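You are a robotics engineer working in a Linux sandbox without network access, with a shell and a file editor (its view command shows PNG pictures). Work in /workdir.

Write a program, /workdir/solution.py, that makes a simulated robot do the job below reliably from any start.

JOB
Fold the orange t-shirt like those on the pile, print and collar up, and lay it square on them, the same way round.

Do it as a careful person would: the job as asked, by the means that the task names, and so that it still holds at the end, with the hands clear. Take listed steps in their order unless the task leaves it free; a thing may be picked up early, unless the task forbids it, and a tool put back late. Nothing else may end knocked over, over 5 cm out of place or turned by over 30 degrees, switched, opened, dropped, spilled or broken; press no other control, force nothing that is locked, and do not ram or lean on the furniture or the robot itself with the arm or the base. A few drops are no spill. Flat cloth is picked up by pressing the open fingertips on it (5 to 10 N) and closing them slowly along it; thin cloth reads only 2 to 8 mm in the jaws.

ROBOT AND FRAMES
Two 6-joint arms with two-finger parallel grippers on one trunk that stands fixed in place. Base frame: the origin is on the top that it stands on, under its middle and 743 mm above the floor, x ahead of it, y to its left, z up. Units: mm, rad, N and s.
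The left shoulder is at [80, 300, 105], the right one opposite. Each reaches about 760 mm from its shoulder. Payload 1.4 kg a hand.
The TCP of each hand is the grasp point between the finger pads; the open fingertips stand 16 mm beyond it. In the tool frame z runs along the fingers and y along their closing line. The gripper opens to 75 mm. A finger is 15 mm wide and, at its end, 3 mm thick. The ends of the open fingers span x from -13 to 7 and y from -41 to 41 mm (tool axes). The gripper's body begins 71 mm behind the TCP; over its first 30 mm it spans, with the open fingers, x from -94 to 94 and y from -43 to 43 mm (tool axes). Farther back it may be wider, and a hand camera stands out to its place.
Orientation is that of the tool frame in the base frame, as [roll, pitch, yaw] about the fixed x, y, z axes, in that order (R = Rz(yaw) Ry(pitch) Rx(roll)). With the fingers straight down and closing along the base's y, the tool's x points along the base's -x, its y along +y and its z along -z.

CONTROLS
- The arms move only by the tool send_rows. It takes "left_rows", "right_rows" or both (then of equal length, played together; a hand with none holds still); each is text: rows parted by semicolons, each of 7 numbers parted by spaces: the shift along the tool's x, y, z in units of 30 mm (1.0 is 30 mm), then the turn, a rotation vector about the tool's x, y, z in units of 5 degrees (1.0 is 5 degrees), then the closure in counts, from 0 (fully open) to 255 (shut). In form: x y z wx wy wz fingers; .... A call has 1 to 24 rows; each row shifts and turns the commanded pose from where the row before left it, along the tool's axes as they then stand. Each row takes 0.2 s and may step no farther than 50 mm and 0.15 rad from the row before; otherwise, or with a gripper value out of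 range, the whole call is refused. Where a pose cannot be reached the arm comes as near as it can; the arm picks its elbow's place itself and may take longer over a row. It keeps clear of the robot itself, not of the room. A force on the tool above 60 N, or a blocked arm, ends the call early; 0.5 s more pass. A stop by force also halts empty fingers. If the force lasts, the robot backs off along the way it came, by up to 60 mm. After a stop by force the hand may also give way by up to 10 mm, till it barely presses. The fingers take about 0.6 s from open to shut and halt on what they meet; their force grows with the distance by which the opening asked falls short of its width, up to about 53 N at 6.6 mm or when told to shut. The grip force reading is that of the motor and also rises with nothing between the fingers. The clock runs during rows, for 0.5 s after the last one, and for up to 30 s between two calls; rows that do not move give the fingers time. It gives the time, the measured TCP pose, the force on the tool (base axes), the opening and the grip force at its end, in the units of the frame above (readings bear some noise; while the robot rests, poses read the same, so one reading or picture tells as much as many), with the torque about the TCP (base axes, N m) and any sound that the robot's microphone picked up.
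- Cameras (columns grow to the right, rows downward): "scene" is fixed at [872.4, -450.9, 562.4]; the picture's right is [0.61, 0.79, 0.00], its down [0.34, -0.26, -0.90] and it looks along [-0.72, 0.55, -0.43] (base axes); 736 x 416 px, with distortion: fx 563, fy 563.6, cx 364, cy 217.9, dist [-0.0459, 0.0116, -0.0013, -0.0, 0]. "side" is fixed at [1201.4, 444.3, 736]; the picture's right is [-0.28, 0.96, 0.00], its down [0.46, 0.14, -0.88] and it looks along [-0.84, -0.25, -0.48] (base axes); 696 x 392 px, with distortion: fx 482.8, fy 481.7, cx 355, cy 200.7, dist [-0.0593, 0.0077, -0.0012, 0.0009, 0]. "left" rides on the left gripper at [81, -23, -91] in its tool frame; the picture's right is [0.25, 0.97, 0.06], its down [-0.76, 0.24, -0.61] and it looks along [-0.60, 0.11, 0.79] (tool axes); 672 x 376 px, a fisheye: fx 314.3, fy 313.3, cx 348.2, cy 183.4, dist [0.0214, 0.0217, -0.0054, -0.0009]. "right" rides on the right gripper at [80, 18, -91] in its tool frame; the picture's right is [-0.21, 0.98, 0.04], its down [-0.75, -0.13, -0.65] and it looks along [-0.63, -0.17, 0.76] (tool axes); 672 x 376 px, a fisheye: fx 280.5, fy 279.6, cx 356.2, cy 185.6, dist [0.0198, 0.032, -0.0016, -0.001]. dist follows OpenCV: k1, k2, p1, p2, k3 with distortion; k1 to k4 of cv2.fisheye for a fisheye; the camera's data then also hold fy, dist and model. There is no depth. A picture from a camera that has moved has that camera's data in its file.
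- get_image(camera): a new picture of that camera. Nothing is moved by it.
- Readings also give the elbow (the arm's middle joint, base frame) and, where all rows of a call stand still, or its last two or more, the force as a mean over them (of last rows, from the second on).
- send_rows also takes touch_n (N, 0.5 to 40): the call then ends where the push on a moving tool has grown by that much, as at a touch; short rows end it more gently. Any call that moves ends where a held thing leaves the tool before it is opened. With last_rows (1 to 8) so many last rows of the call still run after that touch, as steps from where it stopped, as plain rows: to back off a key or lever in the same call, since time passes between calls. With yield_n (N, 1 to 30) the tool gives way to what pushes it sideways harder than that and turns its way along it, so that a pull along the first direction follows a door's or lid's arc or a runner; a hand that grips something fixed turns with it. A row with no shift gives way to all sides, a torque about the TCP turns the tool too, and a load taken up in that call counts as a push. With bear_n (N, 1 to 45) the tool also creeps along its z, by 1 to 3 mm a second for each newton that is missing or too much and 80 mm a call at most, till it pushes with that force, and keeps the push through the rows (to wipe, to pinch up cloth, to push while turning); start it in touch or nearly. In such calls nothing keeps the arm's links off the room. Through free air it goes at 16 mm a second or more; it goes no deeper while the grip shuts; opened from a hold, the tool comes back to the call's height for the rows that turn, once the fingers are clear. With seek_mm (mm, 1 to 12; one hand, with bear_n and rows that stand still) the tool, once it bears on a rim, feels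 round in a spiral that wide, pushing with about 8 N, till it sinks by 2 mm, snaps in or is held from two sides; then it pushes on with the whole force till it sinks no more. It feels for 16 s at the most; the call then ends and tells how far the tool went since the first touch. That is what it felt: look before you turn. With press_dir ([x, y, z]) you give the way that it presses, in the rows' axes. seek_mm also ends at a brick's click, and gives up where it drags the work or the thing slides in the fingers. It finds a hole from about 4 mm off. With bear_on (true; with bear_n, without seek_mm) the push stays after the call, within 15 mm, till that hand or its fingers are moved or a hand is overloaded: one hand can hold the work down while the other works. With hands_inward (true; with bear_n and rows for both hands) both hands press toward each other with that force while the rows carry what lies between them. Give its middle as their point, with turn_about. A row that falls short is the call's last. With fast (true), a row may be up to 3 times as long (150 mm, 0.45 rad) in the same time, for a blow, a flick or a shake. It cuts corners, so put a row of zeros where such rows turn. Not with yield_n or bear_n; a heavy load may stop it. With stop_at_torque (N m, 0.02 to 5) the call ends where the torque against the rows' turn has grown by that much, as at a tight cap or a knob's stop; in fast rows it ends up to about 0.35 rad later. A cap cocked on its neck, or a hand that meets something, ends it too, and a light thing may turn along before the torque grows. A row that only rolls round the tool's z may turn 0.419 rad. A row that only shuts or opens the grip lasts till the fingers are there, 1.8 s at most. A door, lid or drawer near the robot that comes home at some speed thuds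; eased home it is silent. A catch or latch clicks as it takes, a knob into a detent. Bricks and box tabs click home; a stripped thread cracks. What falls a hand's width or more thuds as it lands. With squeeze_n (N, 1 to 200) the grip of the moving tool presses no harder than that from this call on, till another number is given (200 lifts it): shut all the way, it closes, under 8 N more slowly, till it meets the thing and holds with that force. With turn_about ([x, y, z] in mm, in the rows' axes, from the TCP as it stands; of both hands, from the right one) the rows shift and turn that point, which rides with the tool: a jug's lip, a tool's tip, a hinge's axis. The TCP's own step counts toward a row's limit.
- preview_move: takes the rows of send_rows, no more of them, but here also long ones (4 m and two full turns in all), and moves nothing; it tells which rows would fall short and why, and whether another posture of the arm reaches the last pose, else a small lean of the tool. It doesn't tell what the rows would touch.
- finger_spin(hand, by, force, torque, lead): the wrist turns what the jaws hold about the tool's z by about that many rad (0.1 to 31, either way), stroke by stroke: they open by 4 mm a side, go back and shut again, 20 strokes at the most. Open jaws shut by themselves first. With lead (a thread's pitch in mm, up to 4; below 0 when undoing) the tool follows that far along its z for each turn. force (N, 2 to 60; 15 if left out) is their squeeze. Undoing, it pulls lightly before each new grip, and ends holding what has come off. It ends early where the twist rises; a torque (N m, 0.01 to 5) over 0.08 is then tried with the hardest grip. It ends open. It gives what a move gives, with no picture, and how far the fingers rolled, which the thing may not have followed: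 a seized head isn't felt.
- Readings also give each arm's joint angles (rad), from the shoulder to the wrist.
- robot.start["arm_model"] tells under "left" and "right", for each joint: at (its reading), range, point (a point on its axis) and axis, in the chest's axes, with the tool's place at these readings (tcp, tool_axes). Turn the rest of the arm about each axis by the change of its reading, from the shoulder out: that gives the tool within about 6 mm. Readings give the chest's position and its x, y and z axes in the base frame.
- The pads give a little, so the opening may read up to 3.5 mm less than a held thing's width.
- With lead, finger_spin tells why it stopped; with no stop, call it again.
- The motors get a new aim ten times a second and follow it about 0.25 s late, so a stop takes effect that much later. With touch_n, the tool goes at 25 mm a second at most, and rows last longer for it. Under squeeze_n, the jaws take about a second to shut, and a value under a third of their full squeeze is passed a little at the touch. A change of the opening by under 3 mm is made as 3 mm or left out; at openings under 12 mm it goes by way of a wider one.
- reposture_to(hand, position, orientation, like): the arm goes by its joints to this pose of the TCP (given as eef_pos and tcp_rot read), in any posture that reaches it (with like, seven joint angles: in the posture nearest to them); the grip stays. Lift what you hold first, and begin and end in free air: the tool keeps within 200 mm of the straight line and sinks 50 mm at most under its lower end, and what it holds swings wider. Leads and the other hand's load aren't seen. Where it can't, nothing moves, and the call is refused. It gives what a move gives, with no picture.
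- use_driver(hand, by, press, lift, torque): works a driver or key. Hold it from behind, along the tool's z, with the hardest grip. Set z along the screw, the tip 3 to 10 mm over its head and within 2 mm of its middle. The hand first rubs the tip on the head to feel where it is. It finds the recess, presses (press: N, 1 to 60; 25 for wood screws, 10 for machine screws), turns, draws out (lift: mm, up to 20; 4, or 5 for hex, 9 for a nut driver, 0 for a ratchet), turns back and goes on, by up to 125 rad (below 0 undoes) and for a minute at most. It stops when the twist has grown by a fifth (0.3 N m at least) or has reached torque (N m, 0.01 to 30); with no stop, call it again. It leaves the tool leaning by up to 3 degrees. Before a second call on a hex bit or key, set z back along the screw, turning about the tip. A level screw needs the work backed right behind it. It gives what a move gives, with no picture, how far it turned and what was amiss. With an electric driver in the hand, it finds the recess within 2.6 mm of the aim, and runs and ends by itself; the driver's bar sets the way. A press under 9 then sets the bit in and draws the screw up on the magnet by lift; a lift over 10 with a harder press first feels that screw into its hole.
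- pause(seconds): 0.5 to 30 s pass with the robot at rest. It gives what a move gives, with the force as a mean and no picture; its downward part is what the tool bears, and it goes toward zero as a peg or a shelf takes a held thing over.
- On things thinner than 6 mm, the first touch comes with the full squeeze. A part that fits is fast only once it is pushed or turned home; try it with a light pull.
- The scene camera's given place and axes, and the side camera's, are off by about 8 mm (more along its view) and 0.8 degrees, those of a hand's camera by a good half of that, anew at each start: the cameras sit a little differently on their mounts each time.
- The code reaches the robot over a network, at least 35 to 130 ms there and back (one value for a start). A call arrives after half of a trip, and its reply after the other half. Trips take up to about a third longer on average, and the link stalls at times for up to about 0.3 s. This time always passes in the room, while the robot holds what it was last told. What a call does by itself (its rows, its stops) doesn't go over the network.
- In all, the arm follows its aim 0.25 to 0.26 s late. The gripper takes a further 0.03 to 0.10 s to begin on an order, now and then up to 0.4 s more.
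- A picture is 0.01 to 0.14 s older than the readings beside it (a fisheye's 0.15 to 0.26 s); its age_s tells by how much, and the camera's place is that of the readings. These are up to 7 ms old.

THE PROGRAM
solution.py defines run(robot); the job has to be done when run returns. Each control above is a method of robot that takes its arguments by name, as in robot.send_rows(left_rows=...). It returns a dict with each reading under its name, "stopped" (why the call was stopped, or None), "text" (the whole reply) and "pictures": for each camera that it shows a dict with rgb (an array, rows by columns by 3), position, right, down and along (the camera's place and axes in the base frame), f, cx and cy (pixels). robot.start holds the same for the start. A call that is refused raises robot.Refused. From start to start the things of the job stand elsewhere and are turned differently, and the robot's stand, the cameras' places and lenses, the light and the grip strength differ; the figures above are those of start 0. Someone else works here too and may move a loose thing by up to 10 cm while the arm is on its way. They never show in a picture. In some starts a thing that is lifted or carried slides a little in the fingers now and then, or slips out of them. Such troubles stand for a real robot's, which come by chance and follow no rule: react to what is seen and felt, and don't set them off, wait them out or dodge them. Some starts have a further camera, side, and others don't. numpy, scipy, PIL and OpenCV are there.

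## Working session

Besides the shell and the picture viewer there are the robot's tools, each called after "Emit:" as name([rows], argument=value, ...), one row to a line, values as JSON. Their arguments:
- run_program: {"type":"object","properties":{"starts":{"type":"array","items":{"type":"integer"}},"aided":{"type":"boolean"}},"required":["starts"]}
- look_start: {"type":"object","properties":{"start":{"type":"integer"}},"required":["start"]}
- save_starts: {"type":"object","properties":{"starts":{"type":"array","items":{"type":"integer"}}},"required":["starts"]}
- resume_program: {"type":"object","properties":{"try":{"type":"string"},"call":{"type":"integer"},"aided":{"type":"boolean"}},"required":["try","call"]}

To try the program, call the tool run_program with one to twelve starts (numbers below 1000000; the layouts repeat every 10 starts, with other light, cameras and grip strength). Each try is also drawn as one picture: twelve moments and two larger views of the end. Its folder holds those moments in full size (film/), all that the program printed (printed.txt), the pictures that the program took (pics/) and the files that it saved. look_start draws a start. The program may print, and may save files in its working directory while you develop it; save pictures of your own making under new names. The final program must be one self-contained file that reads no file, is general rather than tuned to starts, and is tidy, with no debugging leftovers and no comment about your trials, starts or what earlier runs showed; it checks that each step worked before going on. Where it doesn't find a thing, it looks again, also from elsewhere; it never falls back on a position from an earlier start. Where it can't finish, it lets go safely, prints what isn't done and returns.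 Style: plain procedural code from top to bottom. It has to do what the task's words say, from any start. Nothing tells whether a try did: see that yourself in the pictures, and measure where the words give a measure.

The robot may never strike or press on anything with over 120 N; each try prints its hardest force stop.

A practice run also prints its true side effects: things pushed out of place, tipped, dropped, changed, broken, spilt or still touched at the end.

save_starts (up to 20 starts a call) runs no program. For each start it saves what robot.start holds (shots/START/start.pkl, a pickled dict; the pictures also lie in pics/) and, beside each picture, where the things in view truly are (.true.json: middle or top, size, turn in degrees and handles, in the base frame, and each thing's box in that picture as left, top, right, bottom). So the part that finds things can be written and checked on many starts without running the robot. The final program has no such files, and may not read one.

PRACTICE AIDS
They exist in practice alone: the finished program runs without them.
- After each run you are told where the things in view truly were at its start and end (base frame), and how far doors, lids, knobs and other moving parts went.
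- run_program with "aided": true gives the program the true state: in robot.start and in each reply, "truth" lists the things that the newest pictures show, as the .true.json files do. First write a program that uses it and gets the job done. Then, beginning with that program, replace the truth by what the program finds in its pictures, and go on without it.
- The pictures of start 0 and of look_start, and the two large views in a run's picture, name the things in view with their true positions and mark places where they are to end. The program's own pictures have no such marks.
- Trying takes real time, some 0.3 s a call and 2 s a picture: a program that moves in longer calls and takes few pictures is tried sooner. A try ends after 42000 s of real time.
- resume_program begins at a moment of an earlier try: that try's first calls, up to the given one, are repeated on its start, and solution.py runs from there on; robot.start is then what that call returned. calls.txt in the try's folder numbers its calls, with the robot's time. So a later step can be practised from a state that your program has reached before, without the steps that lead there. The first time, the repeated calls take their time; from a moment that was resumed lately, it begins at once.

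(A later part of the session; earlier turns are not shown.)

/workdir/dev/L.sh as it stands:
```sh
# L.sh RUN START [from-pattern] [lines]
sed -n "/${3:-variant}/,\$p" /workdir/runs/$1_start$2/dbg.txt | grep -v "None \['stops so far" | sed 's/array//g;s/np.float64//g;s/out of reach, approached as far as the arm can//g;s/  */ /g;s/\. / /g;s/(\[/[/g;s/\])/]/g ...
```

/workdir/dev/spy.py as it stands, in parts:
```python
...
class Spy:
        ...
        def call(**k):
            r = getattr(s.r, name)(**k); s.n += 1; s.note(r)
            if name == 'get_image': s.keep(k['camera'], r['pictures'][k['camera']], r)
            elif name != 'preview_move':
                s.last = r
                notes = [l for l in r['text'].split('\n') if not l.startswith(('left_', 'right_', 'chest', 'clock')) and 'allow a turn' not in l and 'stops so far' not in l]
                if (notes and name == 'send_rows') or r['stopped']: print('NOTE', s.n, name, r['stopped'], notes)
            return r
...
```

```bash
cd /workdir/dev && python ev.py 048; cat > hf.sh <<'E'
for d in /workdir/runs/$1_*; do sed -n '/CHECKPOINT strip/,/CHECKPOINT packet/p' $d/dbg.txt | grep -A2 "== pinch\|== lead\|^NOTE" | grep "^==\| w \|^NOTE" | grep -v seen | sed 's/ call.*//;s/.* w /w/;s/^NOTE.*/NOTE/' | tr '\n' ' ' | sed "s/--//g;s/== //g;s/lead True/l/g;s/^/${d##*start}: /" | cut -c1-200; done
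E
bash hf.sh 048; W=130 bash L.sh 048 34 "CHECKPOINT strip" 28 | grep -v edges
```

```text
  20 l 0.0 0.6 0.3 | mean -18 -7 | neck 64 -10 | corners -100 -71, 82 -67, 71 50, -90 64 | turn -2 | z 19 52 open 0.22
  31 l 0.0 0.0 0.6 | mean -5 1 | neck 91 2 | corners -93 -75, 94 -68, 80 80, -94 75 | turn 2 | z 15 33 open 0.26
  22 l 0.0 0.1 0.3 | mean -2 0 | neck 93 -5 | corners -95 -75, 85 -75, 93 74, -82 83 | turn -2 | z 14 34 open 0.26
  23 l 0.0 0.0 0.3 | mean 8 0 | neck 104 4 | corners -81 -66, 92 -81, 97 79, -70 84 | turn -3 | z 17 40 open 0.26
34 not laid ['the shirt cannot be brought within reach.']
  35 l 3.1 0.1 0.8 | mean -17 -8 | neck 63 1 | corners -76 -107, 81 -69, 61 70, -112 61 | turn 8 | z 14 38 open 0.25
  25 l 3.1 0.1 0.8 | mean -5 8 | neck 81 11 | corners -81 -73, 71 -66, 85 75, -79 86 | turn -1 | z 16 46 open 0.23
36 not laid ['the shirt cannot be brought within reach.']
26 not laid ['the shirt cannot be brought within reach.']
  37 r 0.0 0.7 0.8 | mean -15 -9 | neck 76 10 | corners -86 -89, 75 -76, 59 81, -92 59 | turn 6 | z 17 47 open 0.24
38 not laid ['the shirt cannot be brought within reach.']
29 not laid ['the shirt cannot be brought within reach.']
20: pinch True w4.0 w4.0 l w4.0 w4.0 l w3.8 w4.0 l w3.8 w4.0 l w3.6 w4.0 
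22: pinch False w0.0 w2.7 pinch True w4.4 w4.8 l w4.2 w4.2 l w4.2 w4.2 l w4.2 w4.2 l w4.2 w4.2 
23: pinch False w1.4 w1.1 pinch True w4.6 w4.6 l w1.6 w4.3 l w1.6 w4.3 l w1.6 w4.3 l w1.6 w4.3 
25: pinch False w1.6 w0.0 pinch True w4.6 w4.6 l w4.1 w4.6 l w4.1 w4.6 l w3.9 w4.6 l w3.9 w4.4 
26: pinch False w3.2 w2.3 pinch True w4.5 w4.2 l w4.3 w3.9 l w4.3 w3.9 l w4.3 w3.8 l w4.3 w3.6 
31: pinch True w3.7 w3.0 l w3.3 w3.0 l w3.3 w3.0 l w3.3 w3.0 l w3.3 w3.0 
35: pinch True w2.6 w4.8 l w2.6 w4.5 l w2.2 w4.5 l w2.2 w4.5 l w2.2 w4.5 
36: pinch False w1.6 w1.0 pinch True w3.5 w2.9 l w3.2 w2.9 l w3.2 w2.6 l w3.2 w2.6 l w3.2 w2.6 
37: pinch False w0.0 w2.9 pinch True w2.7 w2.6 l w2.6 w2.6 l w2.6 w2.6 l w2.6 w2.6 l w2.4 w2.6 
CHECKPOINT strip 188
short 4 slack 22 area 16169
best place 4.0 (346,0) -149 sca
choose 8.9 limit 4.3 None
choose 0.0 limit 4.0 [(0.0)], {'right': ([236., -26.], [0.38, 0.92, 0 ], [ 0., 0., -1.]), 'left': ([378., 146.], [1., 0., 0.], [ 0
slide 12
== slid seen call 211 clock 281.8 real 1381
 (347,3) -154 scale 1.01 covered 0.98
short 4 slack 22 area 16224
best place 3.4 (347,23) -154 sc
choose 3.7 limit 4.7 None
choose 0.0 limit 4.0 [(0.0)], {'right': ([247., -44.], [0.38, 0.92, 0 ], [ 0., 0., -1.]), 'left': ([448., 52.], [1., 0., 0.], [ 0.
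slide 12
== slid seen call 234 clock 316.1 real 1553
 (346,24) -155 scale 1.01 covered 0.98
short 4 slack 22 area 16130
best place 3.4 (346,24) -155 sc
choose 3.4 limit 7.7 None
choose 0.0 limit 4.0 [(0.0)], {'right': ([245., -21.], [0.38, 0.92, 0 ], [ 0., 0., -1.]), 'left': ([448., 70.], [0.92, 0.38, 0 ], 
slide 12
== slid seen call 257 clock 350.5 real 1721
 (349,1) -155 scale 1.01 covered 0.98
short 4 slack 22 area 16076
best place 3.3 (349,21) -155 sc
choose 4.4 limit 12.6 None
```

```bash
cd /workdir; ls; wc src/*.py; ls dev | head -100
```

```text
__pycache__
dev
pics
runs
shots
solution.py
src
start0
v
  203  1296  8757 src/a_arm.py
  281  1966 15549 src/b_cam.py
  189  1261  9585 src/c_move.py
  342  2252 17477 src/d_find.py
  215  1532 11228 src/e_grip.py
  205  1451 10923 src/f_fold.py
  181  1389 10238 src/g_stack.py
 1616 11147 83757 total
B.pkl
L.sh
ba.py
ba2.py
cam.py
cat.sh
crop.py
dbg.py
e1.py
e10.py
e11.py
e12.py
e13.py
e14.py
e15.py
e2.py
e3.py
e4.py
e5.py
e6.py
e7.py
e8.py
e9.py
e_short.py
e_side.py
e_survey.py
ed.py
ev.py
fake.py
fin.py
g1.py
g2.py
g3.py
g4.py
g5.py
guard_in.pkl
hf.sh
kin.py
lg.py
maps.py
mk.py
mont.py
mot.py
off.py
p1.py
p2.py
p3.py
p4.py
p5.py
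plans.pkl
prim.py
queue.txt
res.py
show.sh
spy.py
src_045
src_046
src_047
t1.py
t10.py
t11.py
t12.py
t13.py
t14.py
t15.py
t16.py
t17.py
t18.py
t19.py
t2.py
t20.py
t21.py
t22.py
t23.py
t24.py
t25.py
t26.py
t27.py
t28.py
t29.py
t3.py
t30.py
t31.py
t32.py
t33.py
t34.py
t4.py
t5.py
t6.py
t7.py
t8.py
t9.py
w.py
x.py
```

```bash
cd /workdir; cat src/e_grip.py
```

```text
# ---------------------------------------------------------------- gripping and leading cloth

PRESS = 7.0
SLIDE_PRESS = 3.5
BITE = 24.0
THINNEST = 1.1
OBSTACLE_HEIGHT = 72.0
HOVER = 55.0
COURSE = 13


def tool_axes(closing, lean=0.0):
    """Fingers down and closing along this heading, then leaned about the closing line."""
    return turn(np.multiply.outer(closing, UP)) @ [[0, 1, 0], [1, 0, 0], [0, 0, -1]] @ turn(np.multiply.outer(lean, AXES[1]))


def pinch_axes(out, twists, twist_cost=1.0, dip=0.0):
    """The tool axes that can pinch an edge which faces the heading `out`, and their costs. The closing line dips outward by an angle."""
    flip, twist, lean = np.array(list(itertools.product((0, np.pi), twists, np.linspace(-0.8, 0.8, 9)))).T
    axes = turn(np.r_[left_of(heading(out)), 0] * dip) @ tool_axes(out + flip + twist, lean)
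    return axes, twist_cost * twist ** 2 + 0.7 * lean ** 2 + 12 * np.maximum(np.abs(lean) - 0.45, 0) ** 2


def make_grip(tips, opening, axes, turns=0.0, out=(0, 0), shares=((1.0, 0.0),)):
    """A grip: the fingertips' course with the hand's turn at each place, and the heading of the edge that is pinched.

    axes gives the tool axes to choose from, with their costs; shares gives parts of the turns that will do, with theirs.
    """
    return {"tips": np.array(tips), "turns": np.zeros_like(tips) + turns, "opening": opening, "axes": axes, "out": np.array(out),
            "shares": shares, "thickness": THINNEST}


def check_points(grip):
    """A few places and turns of a grip: over its start, there with the fingers still open, along its course, and over its end."""
    picks = np.r_[0, 0, np.linspace(0, len(grip["tips"]) - 1, 7).round(), -1].astype(int)
    tips = grip["tips"][picks]
    tips[:2, :2] += 0.5 * grip["opening"] * grip["out"]
    tips[[0, -1], 2] += HOVER
    return tips, grip["turns"][picks]


def obstacle_gap(rig, balls):
    """How far the balls stay from all that may stand on the table."""
    beside, over = sample(PLAN, rig["free"], balls[..., :2], -50), balls[..., 2] - rig["table"] - OBSTACLE_HEIGHT
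    return (np.where((beside > 0) & (over > 0), np.hypot(beside, over), np.maximum(beside, over)) - balls[..., 3]).min(-1)


def tightest(rig, balls):
    """An arm's least gap to the robot itself, the table, and things on it."""
    low = (balls[..., WRIST_AND_PALM, 2] - balls[..., WRIST_AND_PALM, 3]).min(-1) - rig["table"]
    return np.minimum.reduce([own_gap(balls) - 10, 2 * low + 10, obstacle_gap(rig, balls[..., FROM_WRIST, :])])


def crowding(rig, balls):
    """A cost for an arm that comes close to anything, or to where walls may be."""
    return (np.minimum(tightest(rig, balls) - 18, 0) / 12) ** 2 + (np.minimum(room_gap(rig, balls), 0) / 200) ** 2


def hand_choices(rig, hand, grip, count):
    """The best ways in which this hand can make a grip: costs, the grip with tool axes R and its turns, balls at the check points."""
    (axes, costs), (shares, more) = grip["axes"], np.array(grip["shares"]).T
    tips, turns = check_points(grip)
    for failed in (plan[hand] for plan in rig["failed"] if hand in plan):
        nearness = np.exp(-np.sum((failed["tips"][0] - grip["tips"][0]) ** 2) / 70 ** 2)
        costs = costs + 12 * nearness * np.maximum((axes * failed["R"]).sum((1, 2)) - 2.8, 0)
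    q = inverse(hand, tips, turn(shares[:, None, None] * turns) @ axes[:, None, None]).reshape(-1, len(tips), 6)
    costs = np.add.outer(costs, more).ravel() + (overreach(q[:, 1:3], 0.05).max(1) / 0.06) ** 2 + 8 * (overreach(q[:, 1:-1]) ** 2).sum(1)
    best = np.argsort(costs)[:3 * count]
    balls = arm_balls(hand, nearest_possible(hand, q[best])).astype(np.float32)
    costs = costs[best] + crowding(rig, balls).sum(1)
    order = np.argsort(costs)[:count]
    grips = [{**grip, "R": axes[k // len(shares)], "turns": shares[k % len(shares)] * grip["turns"]} for k in best[order]]
    return costs[order], grips, balls[order]


def plan_grips(rig, grips, count=16):
    """Ways to share one or two grips among the hands, the cheapest first: (cost, each hand's grip)."""
    plans = []
    for order in itertools.permutations(HANDS, len(grips)):
        if grips[0].get("hand", order[0]) != order[0]:
            continue
        costs, choices, balls = zip(*(hand_choices(rig, hand, grip, count) for hand, grip in zip(order, grips)))
        total = costs[0]
        if len(grips) == 2:
            total = np.add.outer(*costs) + (np.minimum(gap(balls[0][:, None], balls[1][None]).min(-1) - 35, 0) / 12) ** 2
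        for picks in np.ndindex(total.shape):
            plans.append((total[picks], {hand: choice[k] for hand, choice, k in zip(order, choices, picks)}))
    return sorted(plans, key=lambda plan: plan[0])


def course_joints(rig, hand, grip, tips, turns, q=None, level=0.0):
    way = []
    for tip, G in zip(tips, turn(turns)):
        q = joints_for(rig, hand, tip, G @ grip["R"], q, level)
        way.append(q)
    return np.array(way)


def choose(rig, plans, limit):
    """The cheapest of the plans that the robot can follow, or None if all of those cost more than the limit."""
    for cost, plan in [plans[k] for k in (0, 1, 2, 3, 5, 7, 11, 16, 24, 36, 54, 80, 120) if k < len(plans) and plans[k][0] < limit]:
        ways = {hand: course_joints(rig, hand, grip, *check_points(grip)) for hand, grip in plan.items()}
        balls = [arm_balls(hand, way) for hand, way in ways.items()]
        if min(tightest(rig, b).min() for b in balls) > 0 and (len(balls) == 1 or gap(*balls).min() > 12) and within_reach(rig, ways):
            return plan
    return None


def approach(rig, goals, openings):
    """Brings hands to the given motor angles, two of them from apart. A hand without a goal is parked."""
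    first = apart({hand: goals.get(hand, parked(rig, hand)) for hand in HANDS})
    return travel(rig, first, openings) and follow(rig, {hand: [(q, openings[hand])] for hand, q in goals.items()})


def pressing(hand, q, force):
    """The motor angles that make the soft joints press the fingertips down with this force."""
    places, frames = link_frames(hand, q)
    tip = places[5] + frames[5] @ (TCP + TIP)
    torques = np.cross(np.einsum("jab,jb->ja", frames, AXES), tip - places) @ (-force * UP)
    return np.clip(q + torques / STIFFNESS, Q_LOW - 0.02, Q_HIGH + 0.02)


def pinch_joints(rig, hand, grip, opening, height):
    """Motor angles at which the inner finger stands over the grip's place, whatever the opening, and the lower one so high."""
    R = grip["R"]
    span = R[:, 1] * np.sign(R[:2, 1] @ grip["out"]) * max(opening - 5, 0)
    return joints_for(rig, hand, grip["tips"][0] + np.r_[span[:2], abs(span[2])] / 2 + height * UP, R, level=300)


def touch_down(rig, plan, force):
    """Brings the open fingertips down on their places. Returns how much higher than reckoned each hand met them, or None."""
    openings = {hand: grip["opening"] for hand, grip in plan.items()}
    stops = [(height, 0) for height in (HOVER + 10, 40, 20, 6)] + [(-1, 0.3), (-2, 0.7), (-3, 1.0)]
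    ways = {hand: [(pressing(hand, pinch_joints(rig, hand, grip, grip["opening"], height), share * force), grip["opening"]) for height, share in stops]
            for hand, grip in plan.items()}
    if not approach(rig, {hand: way[0][0] for hand, way in ways.items()}, openings) or not follow(rig, ways) or disturbed(rig, rig["free"] > 0, 10):
        return None
    return {hand: tip_pose(rig, hand, read_joints(rig["reply"], hand))[0][2] - abs(grip["R"][2, 1]) * grip["opening"] / 2 - grip["tips"][0, 2]
            for hand, grip in plan.items()}


def pinch(rig, plan):
    """Presses the open fingertips down astride the edges, and sweeps the outer fingers in. Tells whether all hands hold cloth."""
    felt = touch_down(rig, plan, PRESS)
    if not felt:
        return False
    shares = [*np.linspace(1, 0, int(max(grip["opening"] for grip in plan.values()) / 5) + 1), 0]
    ways = {hand: [(pressing(hand, pinch_joints(rig, hand, grip, share * grip["opening"], felt[hand]), PRESS + 0.1 * (k % 2)), share * grip["opening"])
                   for k, share in enumerate(shares)] for hand, grip in plan.items()}
    return follow(rig, ways) and all(holding(rig, hand, grip["thickness"]) for hand, grip in plan.items())


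def holding(rig, hand, thickness=THINNEST):
    """Whether the hand's fingers stand as far apart as the cloth that they should hold is thick."""
    return rig["reply"][hand + "_gripper_width"] > thickness


def lead(rig, plan, part):
    """Leads the gripped cloth along a part of its course. Tells whether it is still held."""
    ways = {hand: [(q, 0.0) for q in course_joints(rig, hand, grip, grip["tips"][part], grip["turns"][part], rig["joints"][hand])]
            for hand, grip in plan.items()}
    return follow(rig, ways) and all(holding(rig, hand) for hand in plan)


def let_go(rig, hands, opening=28.0):
    """Opens the fingers and draws them out of the cloth the way they point."""
    ways = {}
    for hand in hands:
        q, ways[hand] = read_joints(rig["reply"], hand), []
        tip, R = tip_pose(rig, hand, q)
        upper = R[:, 1] * R[2, 1]
        for share, back, lift in ((0.5, 0.2, 0), (1, 0.5, 0), (1, 3, 0), (1, 14, 0), (1, 28, 4), (1, 36, 30), (1, 36, 60)):
            q = joints_for(rig, hand, tip + upper * share * opening / 2 - back * R[:, 2] + lift * UP, R, q)
            ways[hand].append((q, share * opening))
    follow(rig, ways)
    step_apart(rig)


def slide_grip(rig, places, angles, opening):
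    """A press on the cloth that is then slid through these places and turned through these angles."""
    tips = np.c_[places, np.full(len(places), rig["table"] + 2)]
    return make_grip(tips, opening, pinch_axes(0, np.arange(8) * np.pi / 8, 0.0), np.outer(angles - angles[0], UP))


def progress(rig, plan):
    """The place of their course at which the hands stand."""
    poses = {hand: tip_pose(rig, hand, read_joints(rig["reply"], hand)) for hand in plan}
    return sum(np.linalg.norm(grip["tips"] - poses[hand][0], axis=1) + 30 * np.linalg.norm(turn(grip["turns"]) @ grip["R"] - poses[hand][1], axis=(1, 2))
               for hand, grip in plan.items()).argmin()


def slide(rig, plan):
    """Presses open fingertips lightly on the cloth and slides it along. Returns the place of the course that they came to."""
    felt, reached = touch_down(rig, plan, SLIDE_PRESS), 0
    if felt:
        ways = {hand: course_joints(rig, hand, grip, grip["tips"] + felt[hand] * UP, grip["turns"], level=300) for hand, grip in plan.items()}
        ways = {hand: [(pressing(hand, q, SLIDE_PRESS), plan[hand]["opening"]) for q in way] for hand, way in ways.items()}
        reached = COURSE - 1 if follow(rig, ways, pace=0.6) else progress(rig, plan)
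    if reached < COURSE - 1:
        rig["failed"].append(plan)
    rise(rig, plan)
    return reached


def rise(rig, hands):
    """Lifts the hands straight up from where they are."""
    ways = {}
    for hand in hands:
        q = read_joints(rig["reply"], hand)
        tip, R = tip_pose(rig, hand, q)
        ways[hand] = [(joints_for(rig, hand, tip + height * UP, R, q), rig["opening"][hand]) for height in (0, 6, 30, 60)]
    follow(rig, ways)
    step_apart(rig)
```

```bash
cd /workdir; cat src/f_fold.py
```

```text
# ---------------------------------------------------------------- making room for a step

def footing(rig, thing, poses):
    """Costs for a thing that lies beyond the free table at these poses (x, y, angle)."""
    outline = along_outline(thing["outline"] * thing["scale"], 45)
    ahead = np.moveaxis(heading(poses[..., 2, None]), 0, -1)
    xy = poses[..., None, :2] + outline[:, :1] * ahead + outline[:, 1:] * ahead[..., ::-1] * [-1, 1]
    return sum(((np.minimum(sample(PLAN, rig[layer], xy, -50) - 10, 0) / give) ** 2).sum(-1) for layer, give in (("free", 28), ("clear", 14)))


def sliding_path(rig, thing, goal):
    """The poses through which a thing is slid to a goal's, bowed out round what is in the way; and the cost of that."""
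    t = np.linspace(0, 1, COURSE)[:, None]
    bows = np.array(list(itertools.product(range(-100, 101, 20), range(-100, 101, 20), [0])), float)
    paths = (1 - t) * pose_of(thing) + t * pose_of(goal) + bows[:, None] * (1 - np.abs(2 * t - 1) ** 3)
    costs = footing(rig, thing, paths)
    costs = np.maximum(costs - np.minimum.accumulate(costs, 1) - costs[:, -1:], 0).mean(1) + (bows ** 2).sum(1) / 130 ** 2
    return paths[costs.argmin()], costs.min()


def best_place(rig, thing, grips_at):
    """Where the thing should be slid so that the grips that grips_at gives for it are easy: the cost, and the thing there."""
    here = pose_of(thing)
    steps = np.stack(np.meshgrid(np.arange(-15, 16), np.arange(-22, 23), np.arange(-18, 19)), -1).reshape(-1, 3)
    moves = steps * [20, 20, np.pi / 18]
    inside = sample(PLAN, rig["free"], here[:2] + moves[:, :2]) > 0.4 * np.ptp(thing["outline"][[0, -1], 1])
    steps, moves = steps[inside], moves[inside]
    effort = np.linalg.norm(moves / [700, 700, 2.2], axis=1) + 0.4 * moves.any(1) + footing(rig, thing, here + moves)
    steps, moves, effort = (a[effort < 15] for a in (steps, moves, effort))
    costs = {}

    def cost_at(k):
        if k not in costs:
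            goal = moved(thing, here + moves[k])
            cost = effort[k] + plan_grips(rig, grips_at(goal), 8)[0][0]
            costs[k] = cost + (sliding_path(rig, thing, goal)[1] if cost < min(costs.values(), default=np.inf) else 0)
        return costs[k]

    left, least = effort.copy(), 50.0
    while len(left) and left.min() < least and len(costs) < 700:
        k = left.argmin()
        least = min(least, cost_at(k))
        left[np.abs(steps - steps[k]).sum(1) <= (2 if costs[k] < 15 else 4)] = np.inf
    for _ in range(3):
        for best in sorted(costs, key=costs.get)[:2]:
            for k in np.flatnonzero((np.abs(steps - steps[best]).sum(1) == 1) & (effort < costs[best])):
                cost_at(k)
    if not costs:
        return np.inf, thing
    best = min(costs, key=costs.get)
    return costs[best], moved(thing, here + moves[best])


def shift(rig, thing, goal):
    """Slides the thing toward a goal, as far as the arms reach in one go. Returns it where it should lie then."""
    path = sliding_path(rig, thing, goal)[0]
    if "sides" in thing:
        across = np.clip(thing["sides"], -135, 135) + [35, -35]
        presses = [[(110, 0), (-110, 0)], [(100, across[0]), (-100, across[1])], [(100, across[1]), (-100, across[0])]]
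        presses += [[(20, across[0]), (20, across[1])]] * int(np.ptp(across) > 180)
    else:
        presses = [[(0, 0)]]
    t = np.linspace(0, 1, COURSE)
    for share, limit in ((1, 4), (0.6, 4), (1, 15), (0.6, 15), (0.35, 60)):
        poses = np.column_stack([np.interp(share * t, t, values) for values in path.T])
        move = poses[-1] - poses[0]
        ahead = poses + np.outer(t, np.r_[8 * unit(move[:2]), np.clip(move[2] / 3, -0.12, 0.12)])
        plans = [plan for points in presses for plan in plan_grips(
            rig, [slide_grip(rig, [spot(moved(thing, pose), at) for pose in ahead], ahead[:, 2], 90 - 15 * len(points)) for at in points])]
        plan = choose(rig, sorted(plans, key=lambda plan: plan[0]), limit)
        if plan:
            return moved(thing, poses[slide(rig, plan)])
    return thing


def stretch_grips(rig, shirt):
    """By how much the cloth falls short between the two corners where it does so most, and the presses that draw these apart."""
    right, left = np.array(shirt["sides"]) + [35, -35]
    corners = np.array([[along, np.clip(side * across, right, left)] for along, across in ((-165, 116), (-20, 116), (82, 182), (145, 70)) for side in (-1, 1)])
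    inner = OWN["xy"][depth_in(shirt["cloth"], OWN["step"]) > 30]
    found = inner[np.linalg.norm(inner - corners[:, None], axis=2).argmin(1)]
    short = np.linalg.norm(corners - corners[:, None], axis=2) - np.linalg.norm(found - found[:, None], axis=2)
    short[np.linalg.norm(found - found[:, None], axis=2) < 170] = 0
    a, b = np.unravel_index(short.argmax(), short.shape)
    strokes = [np.linspace(found[k], corners[k] + 12 * unit(found[k] - found[other]), COURSE) for k, other in ((a, b), (b, a))]
    return short.max(), [slide_grip(rig, spot(shirt, stroke), np.zeros(COURSE), 30) for stroke in strokes]


def smooth(rig, shirt):
    """Draws rumples out of the shirt, for as long as that helps. Returns the shirt as it lies then."""
    for _ in range(5):
        short, grips = stretch_grips(rig, shirt)
        plan = choose(rig, plan_grips(rig, grips), 40) if short > rig["slack"] else None
        if not plan:
            break
        slide(rig, plan)
        area, shirt = shirt["cloth"].sum(), see_shirt(rig, shirt)
        if shirt["cloth"].sum() < 1.006 * area:
            rig["slack"] = stretch_grips(rig, shirt)[0] + 15
    return shirt


def make_room(rig, thing, grips_at, see):
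    """Slides the thing till the grips that grips_at gives for it can be made. Returns the thing and the plan of the grips."""
    for attempt in range(7):
        plans = plan_grips(rig, grips_at(thing))
        cost, goal = best_place(rig, thing, grips_at)
        plan = choose(rig, plans, cost - footing(rig, thing, pose_of(thing)) + 0.3 + attempt ** 2)
        if plan:
            return thing, plan
        if np.array_equal(pose_of(goal), pose_of(thing)):
            goal = moved(thing, np.r_[thing["centre"] + 25 * heading(2.4 * attempt), thing["angle"]])
        thing = see(rig, shift(rig, thing, goal))
    raise Unfinished("the shirt cannot be brought within reach")


# ---------------------------------------------------------------- folding

def fold_grip(rig, thing, at, end, landing, opening, dip, arch, leans):
    """A pinch at a point of the thing that is led over in an arc to the point `end`, with the hand leaning ahead more and more."""
    start, end, t = spot(thing, at), spot(thing, end), np.linspace(0, 1, COURSE)
    out = unit(start - end)
    heights = rig["table"] + 1 + arch * np.linalg.norm(start - end) / 2 * np.sin(np.pi * t) + landing * t
    tips = np.c_[(start + end) / 2 + np.outer(np.cos(np.pi * t), start - end) / 2, heights]
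    return make_grip(tips, opening, pinch_axes(angle_of(out), (-0.25, 0, 0.25), 8.0, dip), np.outer(t, [*left_of(-out), 0]), out, leans)


def side_grips(rig, shirt, side, bite=BITE):
    """The grips at cuff and hem that fold one side (-1 or 1) of the shirt in to the pile's width, as far as it isn't yet."""
    crease = rig["crease"] / shirt["scale"]
    second = abs(shirt["sides"][side < 0]) < 150
    alongs, edges = OWN["xy"][:, 0, 0], (side * OWN["xy"][..., 1] * shirt["cloth"]).max(1)
    out = np.flatnonzero(ndimage.minimum_filter1d(edges, 21) > crease + 28)
    if not len(out):
        return []
    cuff, hem = (out[np.abs(alongs[out] - along).argmin()] for along in (K["cuff"], -174))
    places = [(cuff, K["cuffline"], 18 + 10 * second), (hem, K["hemline"], 18)]
    if alongs[cuff] - alongs[hem] < 120:
        places = [(out[edges[out].argmax()], K["cuffline"], 25)]
    return [fold_grip(rig, shirt, (alongs[k], side * (edges[k] - bite)), (alongs[k], side * (2 * (crease + spare) - edges[k] + bite)),
                      landing, bite + 20, K["sidedip"], K["sidearch"], K["sideleans"]) for k, spare, landing in places]


def half_grips(rig, shirt, bite, thickness):
    """The grips at the shoulders that lay the collar over to the hem."""
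    hem = edge_from(shirt, (-120, 0), (-1, 0))[0]
    grips = []
    for across in (-K["across"], K["across"]):
        at = edge_from(shirt, (120, across), (1, 0)) - [bite, 0]
        end = (hem + SHIRT[:, 0].max() - at[0] + K["short"], across)
        grips.append({**fold_grip(rig, shirt, at, end, K["landing"], min(bite + 22, 75), K["dip"], K["arch"], K["leans"]), "thickness": thickness})
    return grips


def fold(rig, plan):
    """Pinches, leads over and lets go. If the cloth slips out before it is well over, it is led back. Tells whether it went over."""
    over = pinch(rig, plan)
    if over and not all(lead(rig, plan, slice(first, first + 3)) for first in (0, 3, 6)):
        over = False
        lead(rig, plan, slice(progress(rig, plan), None, -1))
    if over and not lead(rig, plan, slice(9, None)):
        lead(rig, plan, slice(progress(rig, plan), None))
    let_go(rig, plan)
    rig["failed"] = [] if over else rig["failed"] + [plan]
    return over


def see_smooth(rig, shirt):
    return smooth(rig, see_shirt(rig, shirt))


def fold_side(rig, shirt, side):
    """Folds one side of the shirt in. Returns the shirt as it lies then."""
    for attempt in range(5):
        shirt, plan = make_room(rig, smooth(rig, shirt), lambda placed: side_grips(rig, placed, side, BITE + 4 * attempt), see_smooth)
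        if fold(rig, plan):
            shirt["sides"][side > 0] = side * rig["crease"]
        shirt = see_shirt(rig, shirt)
        if not side_grips(rig, shirt, side):
            return shirt
    raise Unfinished("a side of the shirt is not folded in")


def fold_sides(rig, shirt):
    rig["crease"] = rig["pile"]["size"][1] / 2 - 9
    first = min((1, -1), key=lambda side: best_place(rig, shirt, lambda placed: side_grips(rig, placed, side))[0])
    return fold_side(rig, fold_side(rig, shirt, first), -first)


def fold_half(rig, shirt):
    """Lays the shirt's upper half over its lower one, so that print and collar come up. Returns the packet."""
    for attempt in range(5):
        shirt, plan = make_room(rig, smooth(rig, shirt), lambda placed: half_grips(rig, placed, K["bite"] + 5 * attempt, 2.3 - 0.3 * attempt), see_smooth)
        if fold(rig, plan):
            packet = see_packet(rig, {"centre": spot(shirt, (-100, 0))})
            if packet["print"] > 1000:
                return packet
        shirt = see_shirt(rig, shirt)
    raise Unfinished("the shirt is not folded in half")


K = dict(cuff=78, cuffline=15, hemline=3, sidearch=0.7, sideleans=((1, 0), (0.8, 0.5), (0.6, 2.0)), across=56, bite=36, short=-10, dip=0.15, sidedip=0.05, landing=35, arch=0.8, leans=((0.9, 0), (0.6, 0.15), (0.3, 0.5), (0, 1.5)),
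         depth=80, steep=0.8, flat=0.3, ahead=21, deeper=0, pin=4.0, drag=10)
```

```bash
cd /workdir; cat src/g_stack.py
```

```text
# ---------------------------------------------------------------- carrying the folded shirt to the pile

SCOOP_TILT = 1.24


def scoop_pose(rig, hold, packet, height, opening=0.0, back=0.0, along=0.0, steep=0.0):
    """Fingertips and tool axes for a hold on the packet's collar end, with the lower finger so high over the table.

    From its place under the packet, that finger stands `back` along itself and `along` the packet; steep tips it forward.
    """
    out = packet["angle"] + hold["skew"]
    R = turn(np.r_[left_of(heading(out)), 0] * SCOOP_TILT) @ tool_axes(out + hold["flip"])
    R = turn(np.r_[left_of(heading(packet["angle"])), 0] * -steep) @ R
    lower = np.r_[spot(packet, hold["at"] + [along, 0]) + back * heading(out), rig["table"] + 3 + height]
    return lower + R[:, 1] * np.sign(R[2, 1]) * opening / 2, R


def scoop_way(rig, hold, packet, stops, force=0.0):
    """A way through stops that each give the arguments of scoop_pose."""
    hand = hold["hand"]
    return [(pressing(hand, joints_for(rig, hand, *scoop_pose(rig, hold, packet, *stop), level=300 * (stop[1] > 0)), force), stop[1]) for stop in stops]


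def lifting_stops(hold):
    """The stops that lift the packet by its collar end till it hangs over all that stands on the table."""
    return [(60, 0, 0, 0, hold["steep"] / 2), (110, 0, 0, 0, hold["steep"]), (hold["hang"] + 105, 0, 0, 0, hold["steep"])]


def laying_stops(hold, top):
    """The stops that set the hanging fold on the far end of a place so high, and from there lead the collar down in an arc."""
    hang, steep, flat = hold["hang"], hold["steep"], hold["flat"]
    stops = [(top + hang + 30, 0, 0, hold["ahead"] + 25 - hang - K["drag"], steep)]
    for t in np.linspace(0.95, 0, 7):
        along = hold["ahead"] + (25 - hang) * (1 - np.cos(t * np.pi / 2)) - K["drag"] * t
        stops.append((top + 6 + (hang - 12) * np.sin(t * np.pi / 2), 0, 0, along, flat + min(2 * t, 1) * (steep - flat)))
    return stops


def leaving_stops(hold, top):
    """The stops that open the fingers over a place so high and draw them out."""
    return [(top + height, opening, back, hold["ahead"], hold["flat"])
            for height, opening, back in ((4, 25, 0), (1, 50, 0), (0, 60, 10), (0, 60, 35), (2, 60, 60), (8, 60, 80), (16, 60, 95), (80, 60, 95))]


def choose_hold(rig, packet):
    """The hand, and the way in which it takes the packet at its collar end, that suit the pile's place and the table best."""
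    cleared = {**rig, "free": depth_in(morph((rig["free"] > 0) | pile_part(rig, PLAN, BOARD_RIM + 15), cv2.MORPH_CLOSE, 4), PLAN["step"])}
    pile, length = rig["pile"], packet["size"][0]

    def cost(hold):
        stops = laying_stops(hold, pile["top"])[::7] + leaving_stops(hold, pile["top"])[-2:-1]
        q = inverse(hold["hand"], *map(np.array, zip(*(scoop_pose(rig, hold, pile, *stop) for stop in stops))))
        strain = ((overreach(q, 0.03) / [0.15, 0.05, 0.2]) ** 2).sum() + crowding(cleared, arm_balls(hold["hand"], q)).sum()
        return strain + 5 * hold["skew"] ** 2 - 1.5 * hold["steep"] - 4 * hold["flat"]

    holds = [min(({"hand": hand, "flip": flip, "skew": skew, "steep": steep, "flat": flat, "hang": length - K["depth"] * np.cos(skew),
                   "at": np.array([length / 2 - K["depth"] * np.cos(skew), -15 * np.sin(skew)]), "ahead": K["ahead"] * (1 - 0.7 * abs(skew))}
                  for skew, steep, flat in itertools.product(np.linspace(-0.9, 0.9, 19), (0.8, 0.55, 0.3), (0.3, 0.15))), key=cost)
             for hand, flip in itertools.product(HANDS, (0, np.pi))]
    holds = [hold for hold in holds if cost(hold) < min(map(cost, holds)) + 4]
    return min(holds, key=lambda hold: cost(hold) + 0.5 * best_place(rig, packet, lambda placed: scoop_grips(rig, hold, placed))[0])


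def scoop_grips(rig, hold, packet):
    """The grip that slides one finger under the packet and lifts it, and the other hand's, which keeps the packet from sliding off."""
    stops = [(20, 75, back, 0, 0) for back in (K["depth"] + 25, 40, 0)] + lifting_stops(hold)[:2] + [(170, 0, 0, 0, hold["steep"])]
    tips, axes = zip(*(scoop_pose(rig, hold, packet, *stop) for stop in stops))
    under = make_grip(tips, 75, (axes[0][None], np.zeros(1)), turn_of(axes @ axes[0].T))
    at = np.r_[spot(packet, (30 - packet["size"][0] / 2, 0)), rig["table"] + 8]
    return [{**under, "hand": hold["hand"]}, make_grip([at], 70, pinch_axes(packet["angle"] + np.pi / 2, (-0.4, 0, 0.4)))]


def carrying_way(rig, hold, packet):
    """The way that lifts the packet and carries it toward the pile's far end."""
    hand, height = hold["hand"], lifting_stops(hold)[-1][0]
    way = scoop_way(rig, hold, packet, lifting_stops(hold))
    end = scoop_way(rig, hold, rig["pile"], laying_stops(hold, rig["pile"]["top"])[:1])
    for q in np.linspace(way[-1][0], end[0][0], 11)[1:]:
        tip, R = tip_pose(rig, hand, q)
        way.append((joints_for(rig, hand, np.r_[tip[:2], rig["table"] + height], R, q), 0))
    return way


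def out_of_way(rig, hand, way):
    """The arm drawn in, and turned so that it stands clear of the other hand's way and of what that hand carries."""
    passed = arm_balls(OTHER[hand], np.array([q for q, _ in way]))
    passed = np.vstack([*passed, passed[:, -1] + [0, 0, -70, 75]])
    q = np.array([[bearing, shoulder, *PARKED[2:5], rig["joints"][hand][5]] for bearing in np.linspace(-1.3, 1.3, 27) for shoulder in (0, -0.2)])
    balls = arm_balls(hand, q)
    misses = np.minimum([gap(balls, passed) - 60, room_gap(rig, balls), own_gap(balls) - 30], 0)
    return q[((misses ** 2).sum(0) / 400 + 0.3 * q[:, 0] ** 2 - 3 * q[:, 1]).argmin()]


def scoop(rig, hold, packet, plan):
    """Slides one finger under the packet and shuts the other on it. Tells whether the whole packet is held."""
    hand, other, start = hold["hand"], OTHER[hold["hand"]], K["depth"] + 25
    down = scoop_way(rig, hold, packet, [(height, 75, start) for height in (70, 40, 18, 6)])
    pin = [(pressing(other, joints_for(rig, other, plan[other]["tips"][0] + height * UP, plan[other]["R"], level=300), force), 70)
           for height, force in ((100, 0), (50, 0), (15, 0), (0, K["pin"]))]
    under = scoop_way(rig, hold, packet, [(0, 75, back) for back in (start + 0.1, *np.linspace(start, 0, 13), 0.1)], 2.0)
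    shut = scoop_way(rig, hold, packet, [(4, 60), (9, 45), (14, 30), (18, 15), (20, 0), (20.1, 0), (20.2, 0)])
    if approach(rig, {hand: down[0][0], other: pin[0][0]}, {hand: 75, other: 70}) and not disturbed(rig, rig["free"] > 0, 20):
        away = pin[::-1] + lifted_way(rig, other, pin[0][0], out_of_way(rig, other, carrying_way(rig, hold, packet)), 70)
        if all(follow(rig, ways) for ways in ({other: pin}, {hand: down + under}, {other: away}, {hand: shut})) and holding(rig, hand, 4.5):
            return True
        follow(rig, {hand: scoop_way(rig, hold, packet, [(10, 75, back) for back in (0, 0.1, start / 2, start)])} if rig["opening"][hand] < 75 else {hand: down[2:3]})
    rig["failed"].append(plan)
    rise(rig, plan)
    return False


def lay(rig, hold, place, top):
    """Lays the packet on a place so high and slides the finger out. Tells whether the hand got down; if not, it keeps its hold."""
    way = scoop_way(rig, hold, place, laying_stops(hold, top))
    if not any(follow(rig, {hold["hand"]: way[first:]}, 0.5) for first in (0, 2, 5)):
        return False
    if not follow(rig, {hold["hand"]: scoop_way(rig, hold, place, leaving_stops(hold, top))}, 0.7):
        follow(rig, {hold["hand"]: scoop_way(rig, hold, place, leaving_stops(hold, top + 20)[4:])}, 0.7)
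    return True


def carry(rig, hold, packet):
    """Carries the packet to the pile and lays it there. If anything is amiss on the way, it is laid back. Tells whether it is on the pile."""
    hand, pile, way = hold["hand"], rig["pile"], carrying_way(rig, hold, packet)
    over = all(follow(rig, {hand: part}, 0.7) and holding(rig, hand, 3.0) for part in (way[:1], way[1:3], way[3:]))
    if over and not disturbed(rig, pile_part(rig, PLAN, -10), pile["top"]) and lay(rig, hold, pile, pile["top"]):
        return True
    reached = np.argmin([np.abs(q - rig["joints"][hand]).sum() for q, _ in way])
    follow(rig, {hand: way[max(reached, 2):1:-1]}, 0.7)
    lay(rig, hold, packet, 0.0)
    return False


def stack(rig, packet):
    """Lays the packet on the pile, the same way round as the shirts there."""
    for _ in range(4):
        centre = rig["pile"]["centre"]
        find_pile(rig, look_around(rig, nearer_hand(centre), centre, WIDE_STANDS), packet)
        packet = see_packet(rig, packet)
        hold = choose_hold(rig, packet)
        packet, plan = make_room(rig, packet, lambda placed: scoop_grips(rig, hold, placed), see_packet)
        if scoop(rig, hold, packet, plan) and carry(rig, hold, packet):
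            return
    raise Unfinished("the folded shirt is not on the pile")


def check_pile(rig):
    """Looks whether the pile has grown by a shirt that lies square on it."""
    pile = rig["pile"]
    grown = see_folded(rig, pile["centre"], pile["top"] + 28, 28)
    if grown is None or grown["top"] < pile["top"] + 12 or grown["print"] < 1000:
        raise Unfinished("the shirt does not lie on the pile with its print up")
    offset = np.abs(local_of(pile, grown["centre"])) + np.abs(grown["size"] - pile["size"]) / 2
    if offset.max() > 25 or abs(wrap(grown["angle"] - pile["angle"])) > 0.25:
        raise Unfinished("the shirt does not lie square on the pile")


# ---------------------------------------------------------------- the job

def withdraw(rig):
    """Lets go of whatever is still held, and parks the arms."""
    holders = [hand for hand in HANDS if rig["opening"][hand] == 0 and holding(rig, hand)]
    if holders:
        let_go(rig, holders)
    travel(rig, {hand: parked(rig, hand) for hand in HANDS})


def run(robot):
    rig = make_rig(robot)
    try:
        shirt = find_things(rig)
        shirt = fold_sides(rig, shirt)
        packet = fold_half(rig, shirt)
        stack(rig, packet)
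        check_pile(rig)
        print("The shirt is folded and lies on the pile.")
    except (Unfinished, robot.Refused) as trouble:
        print("Not done: %s." % trouble)
    withdraw(rig)
```

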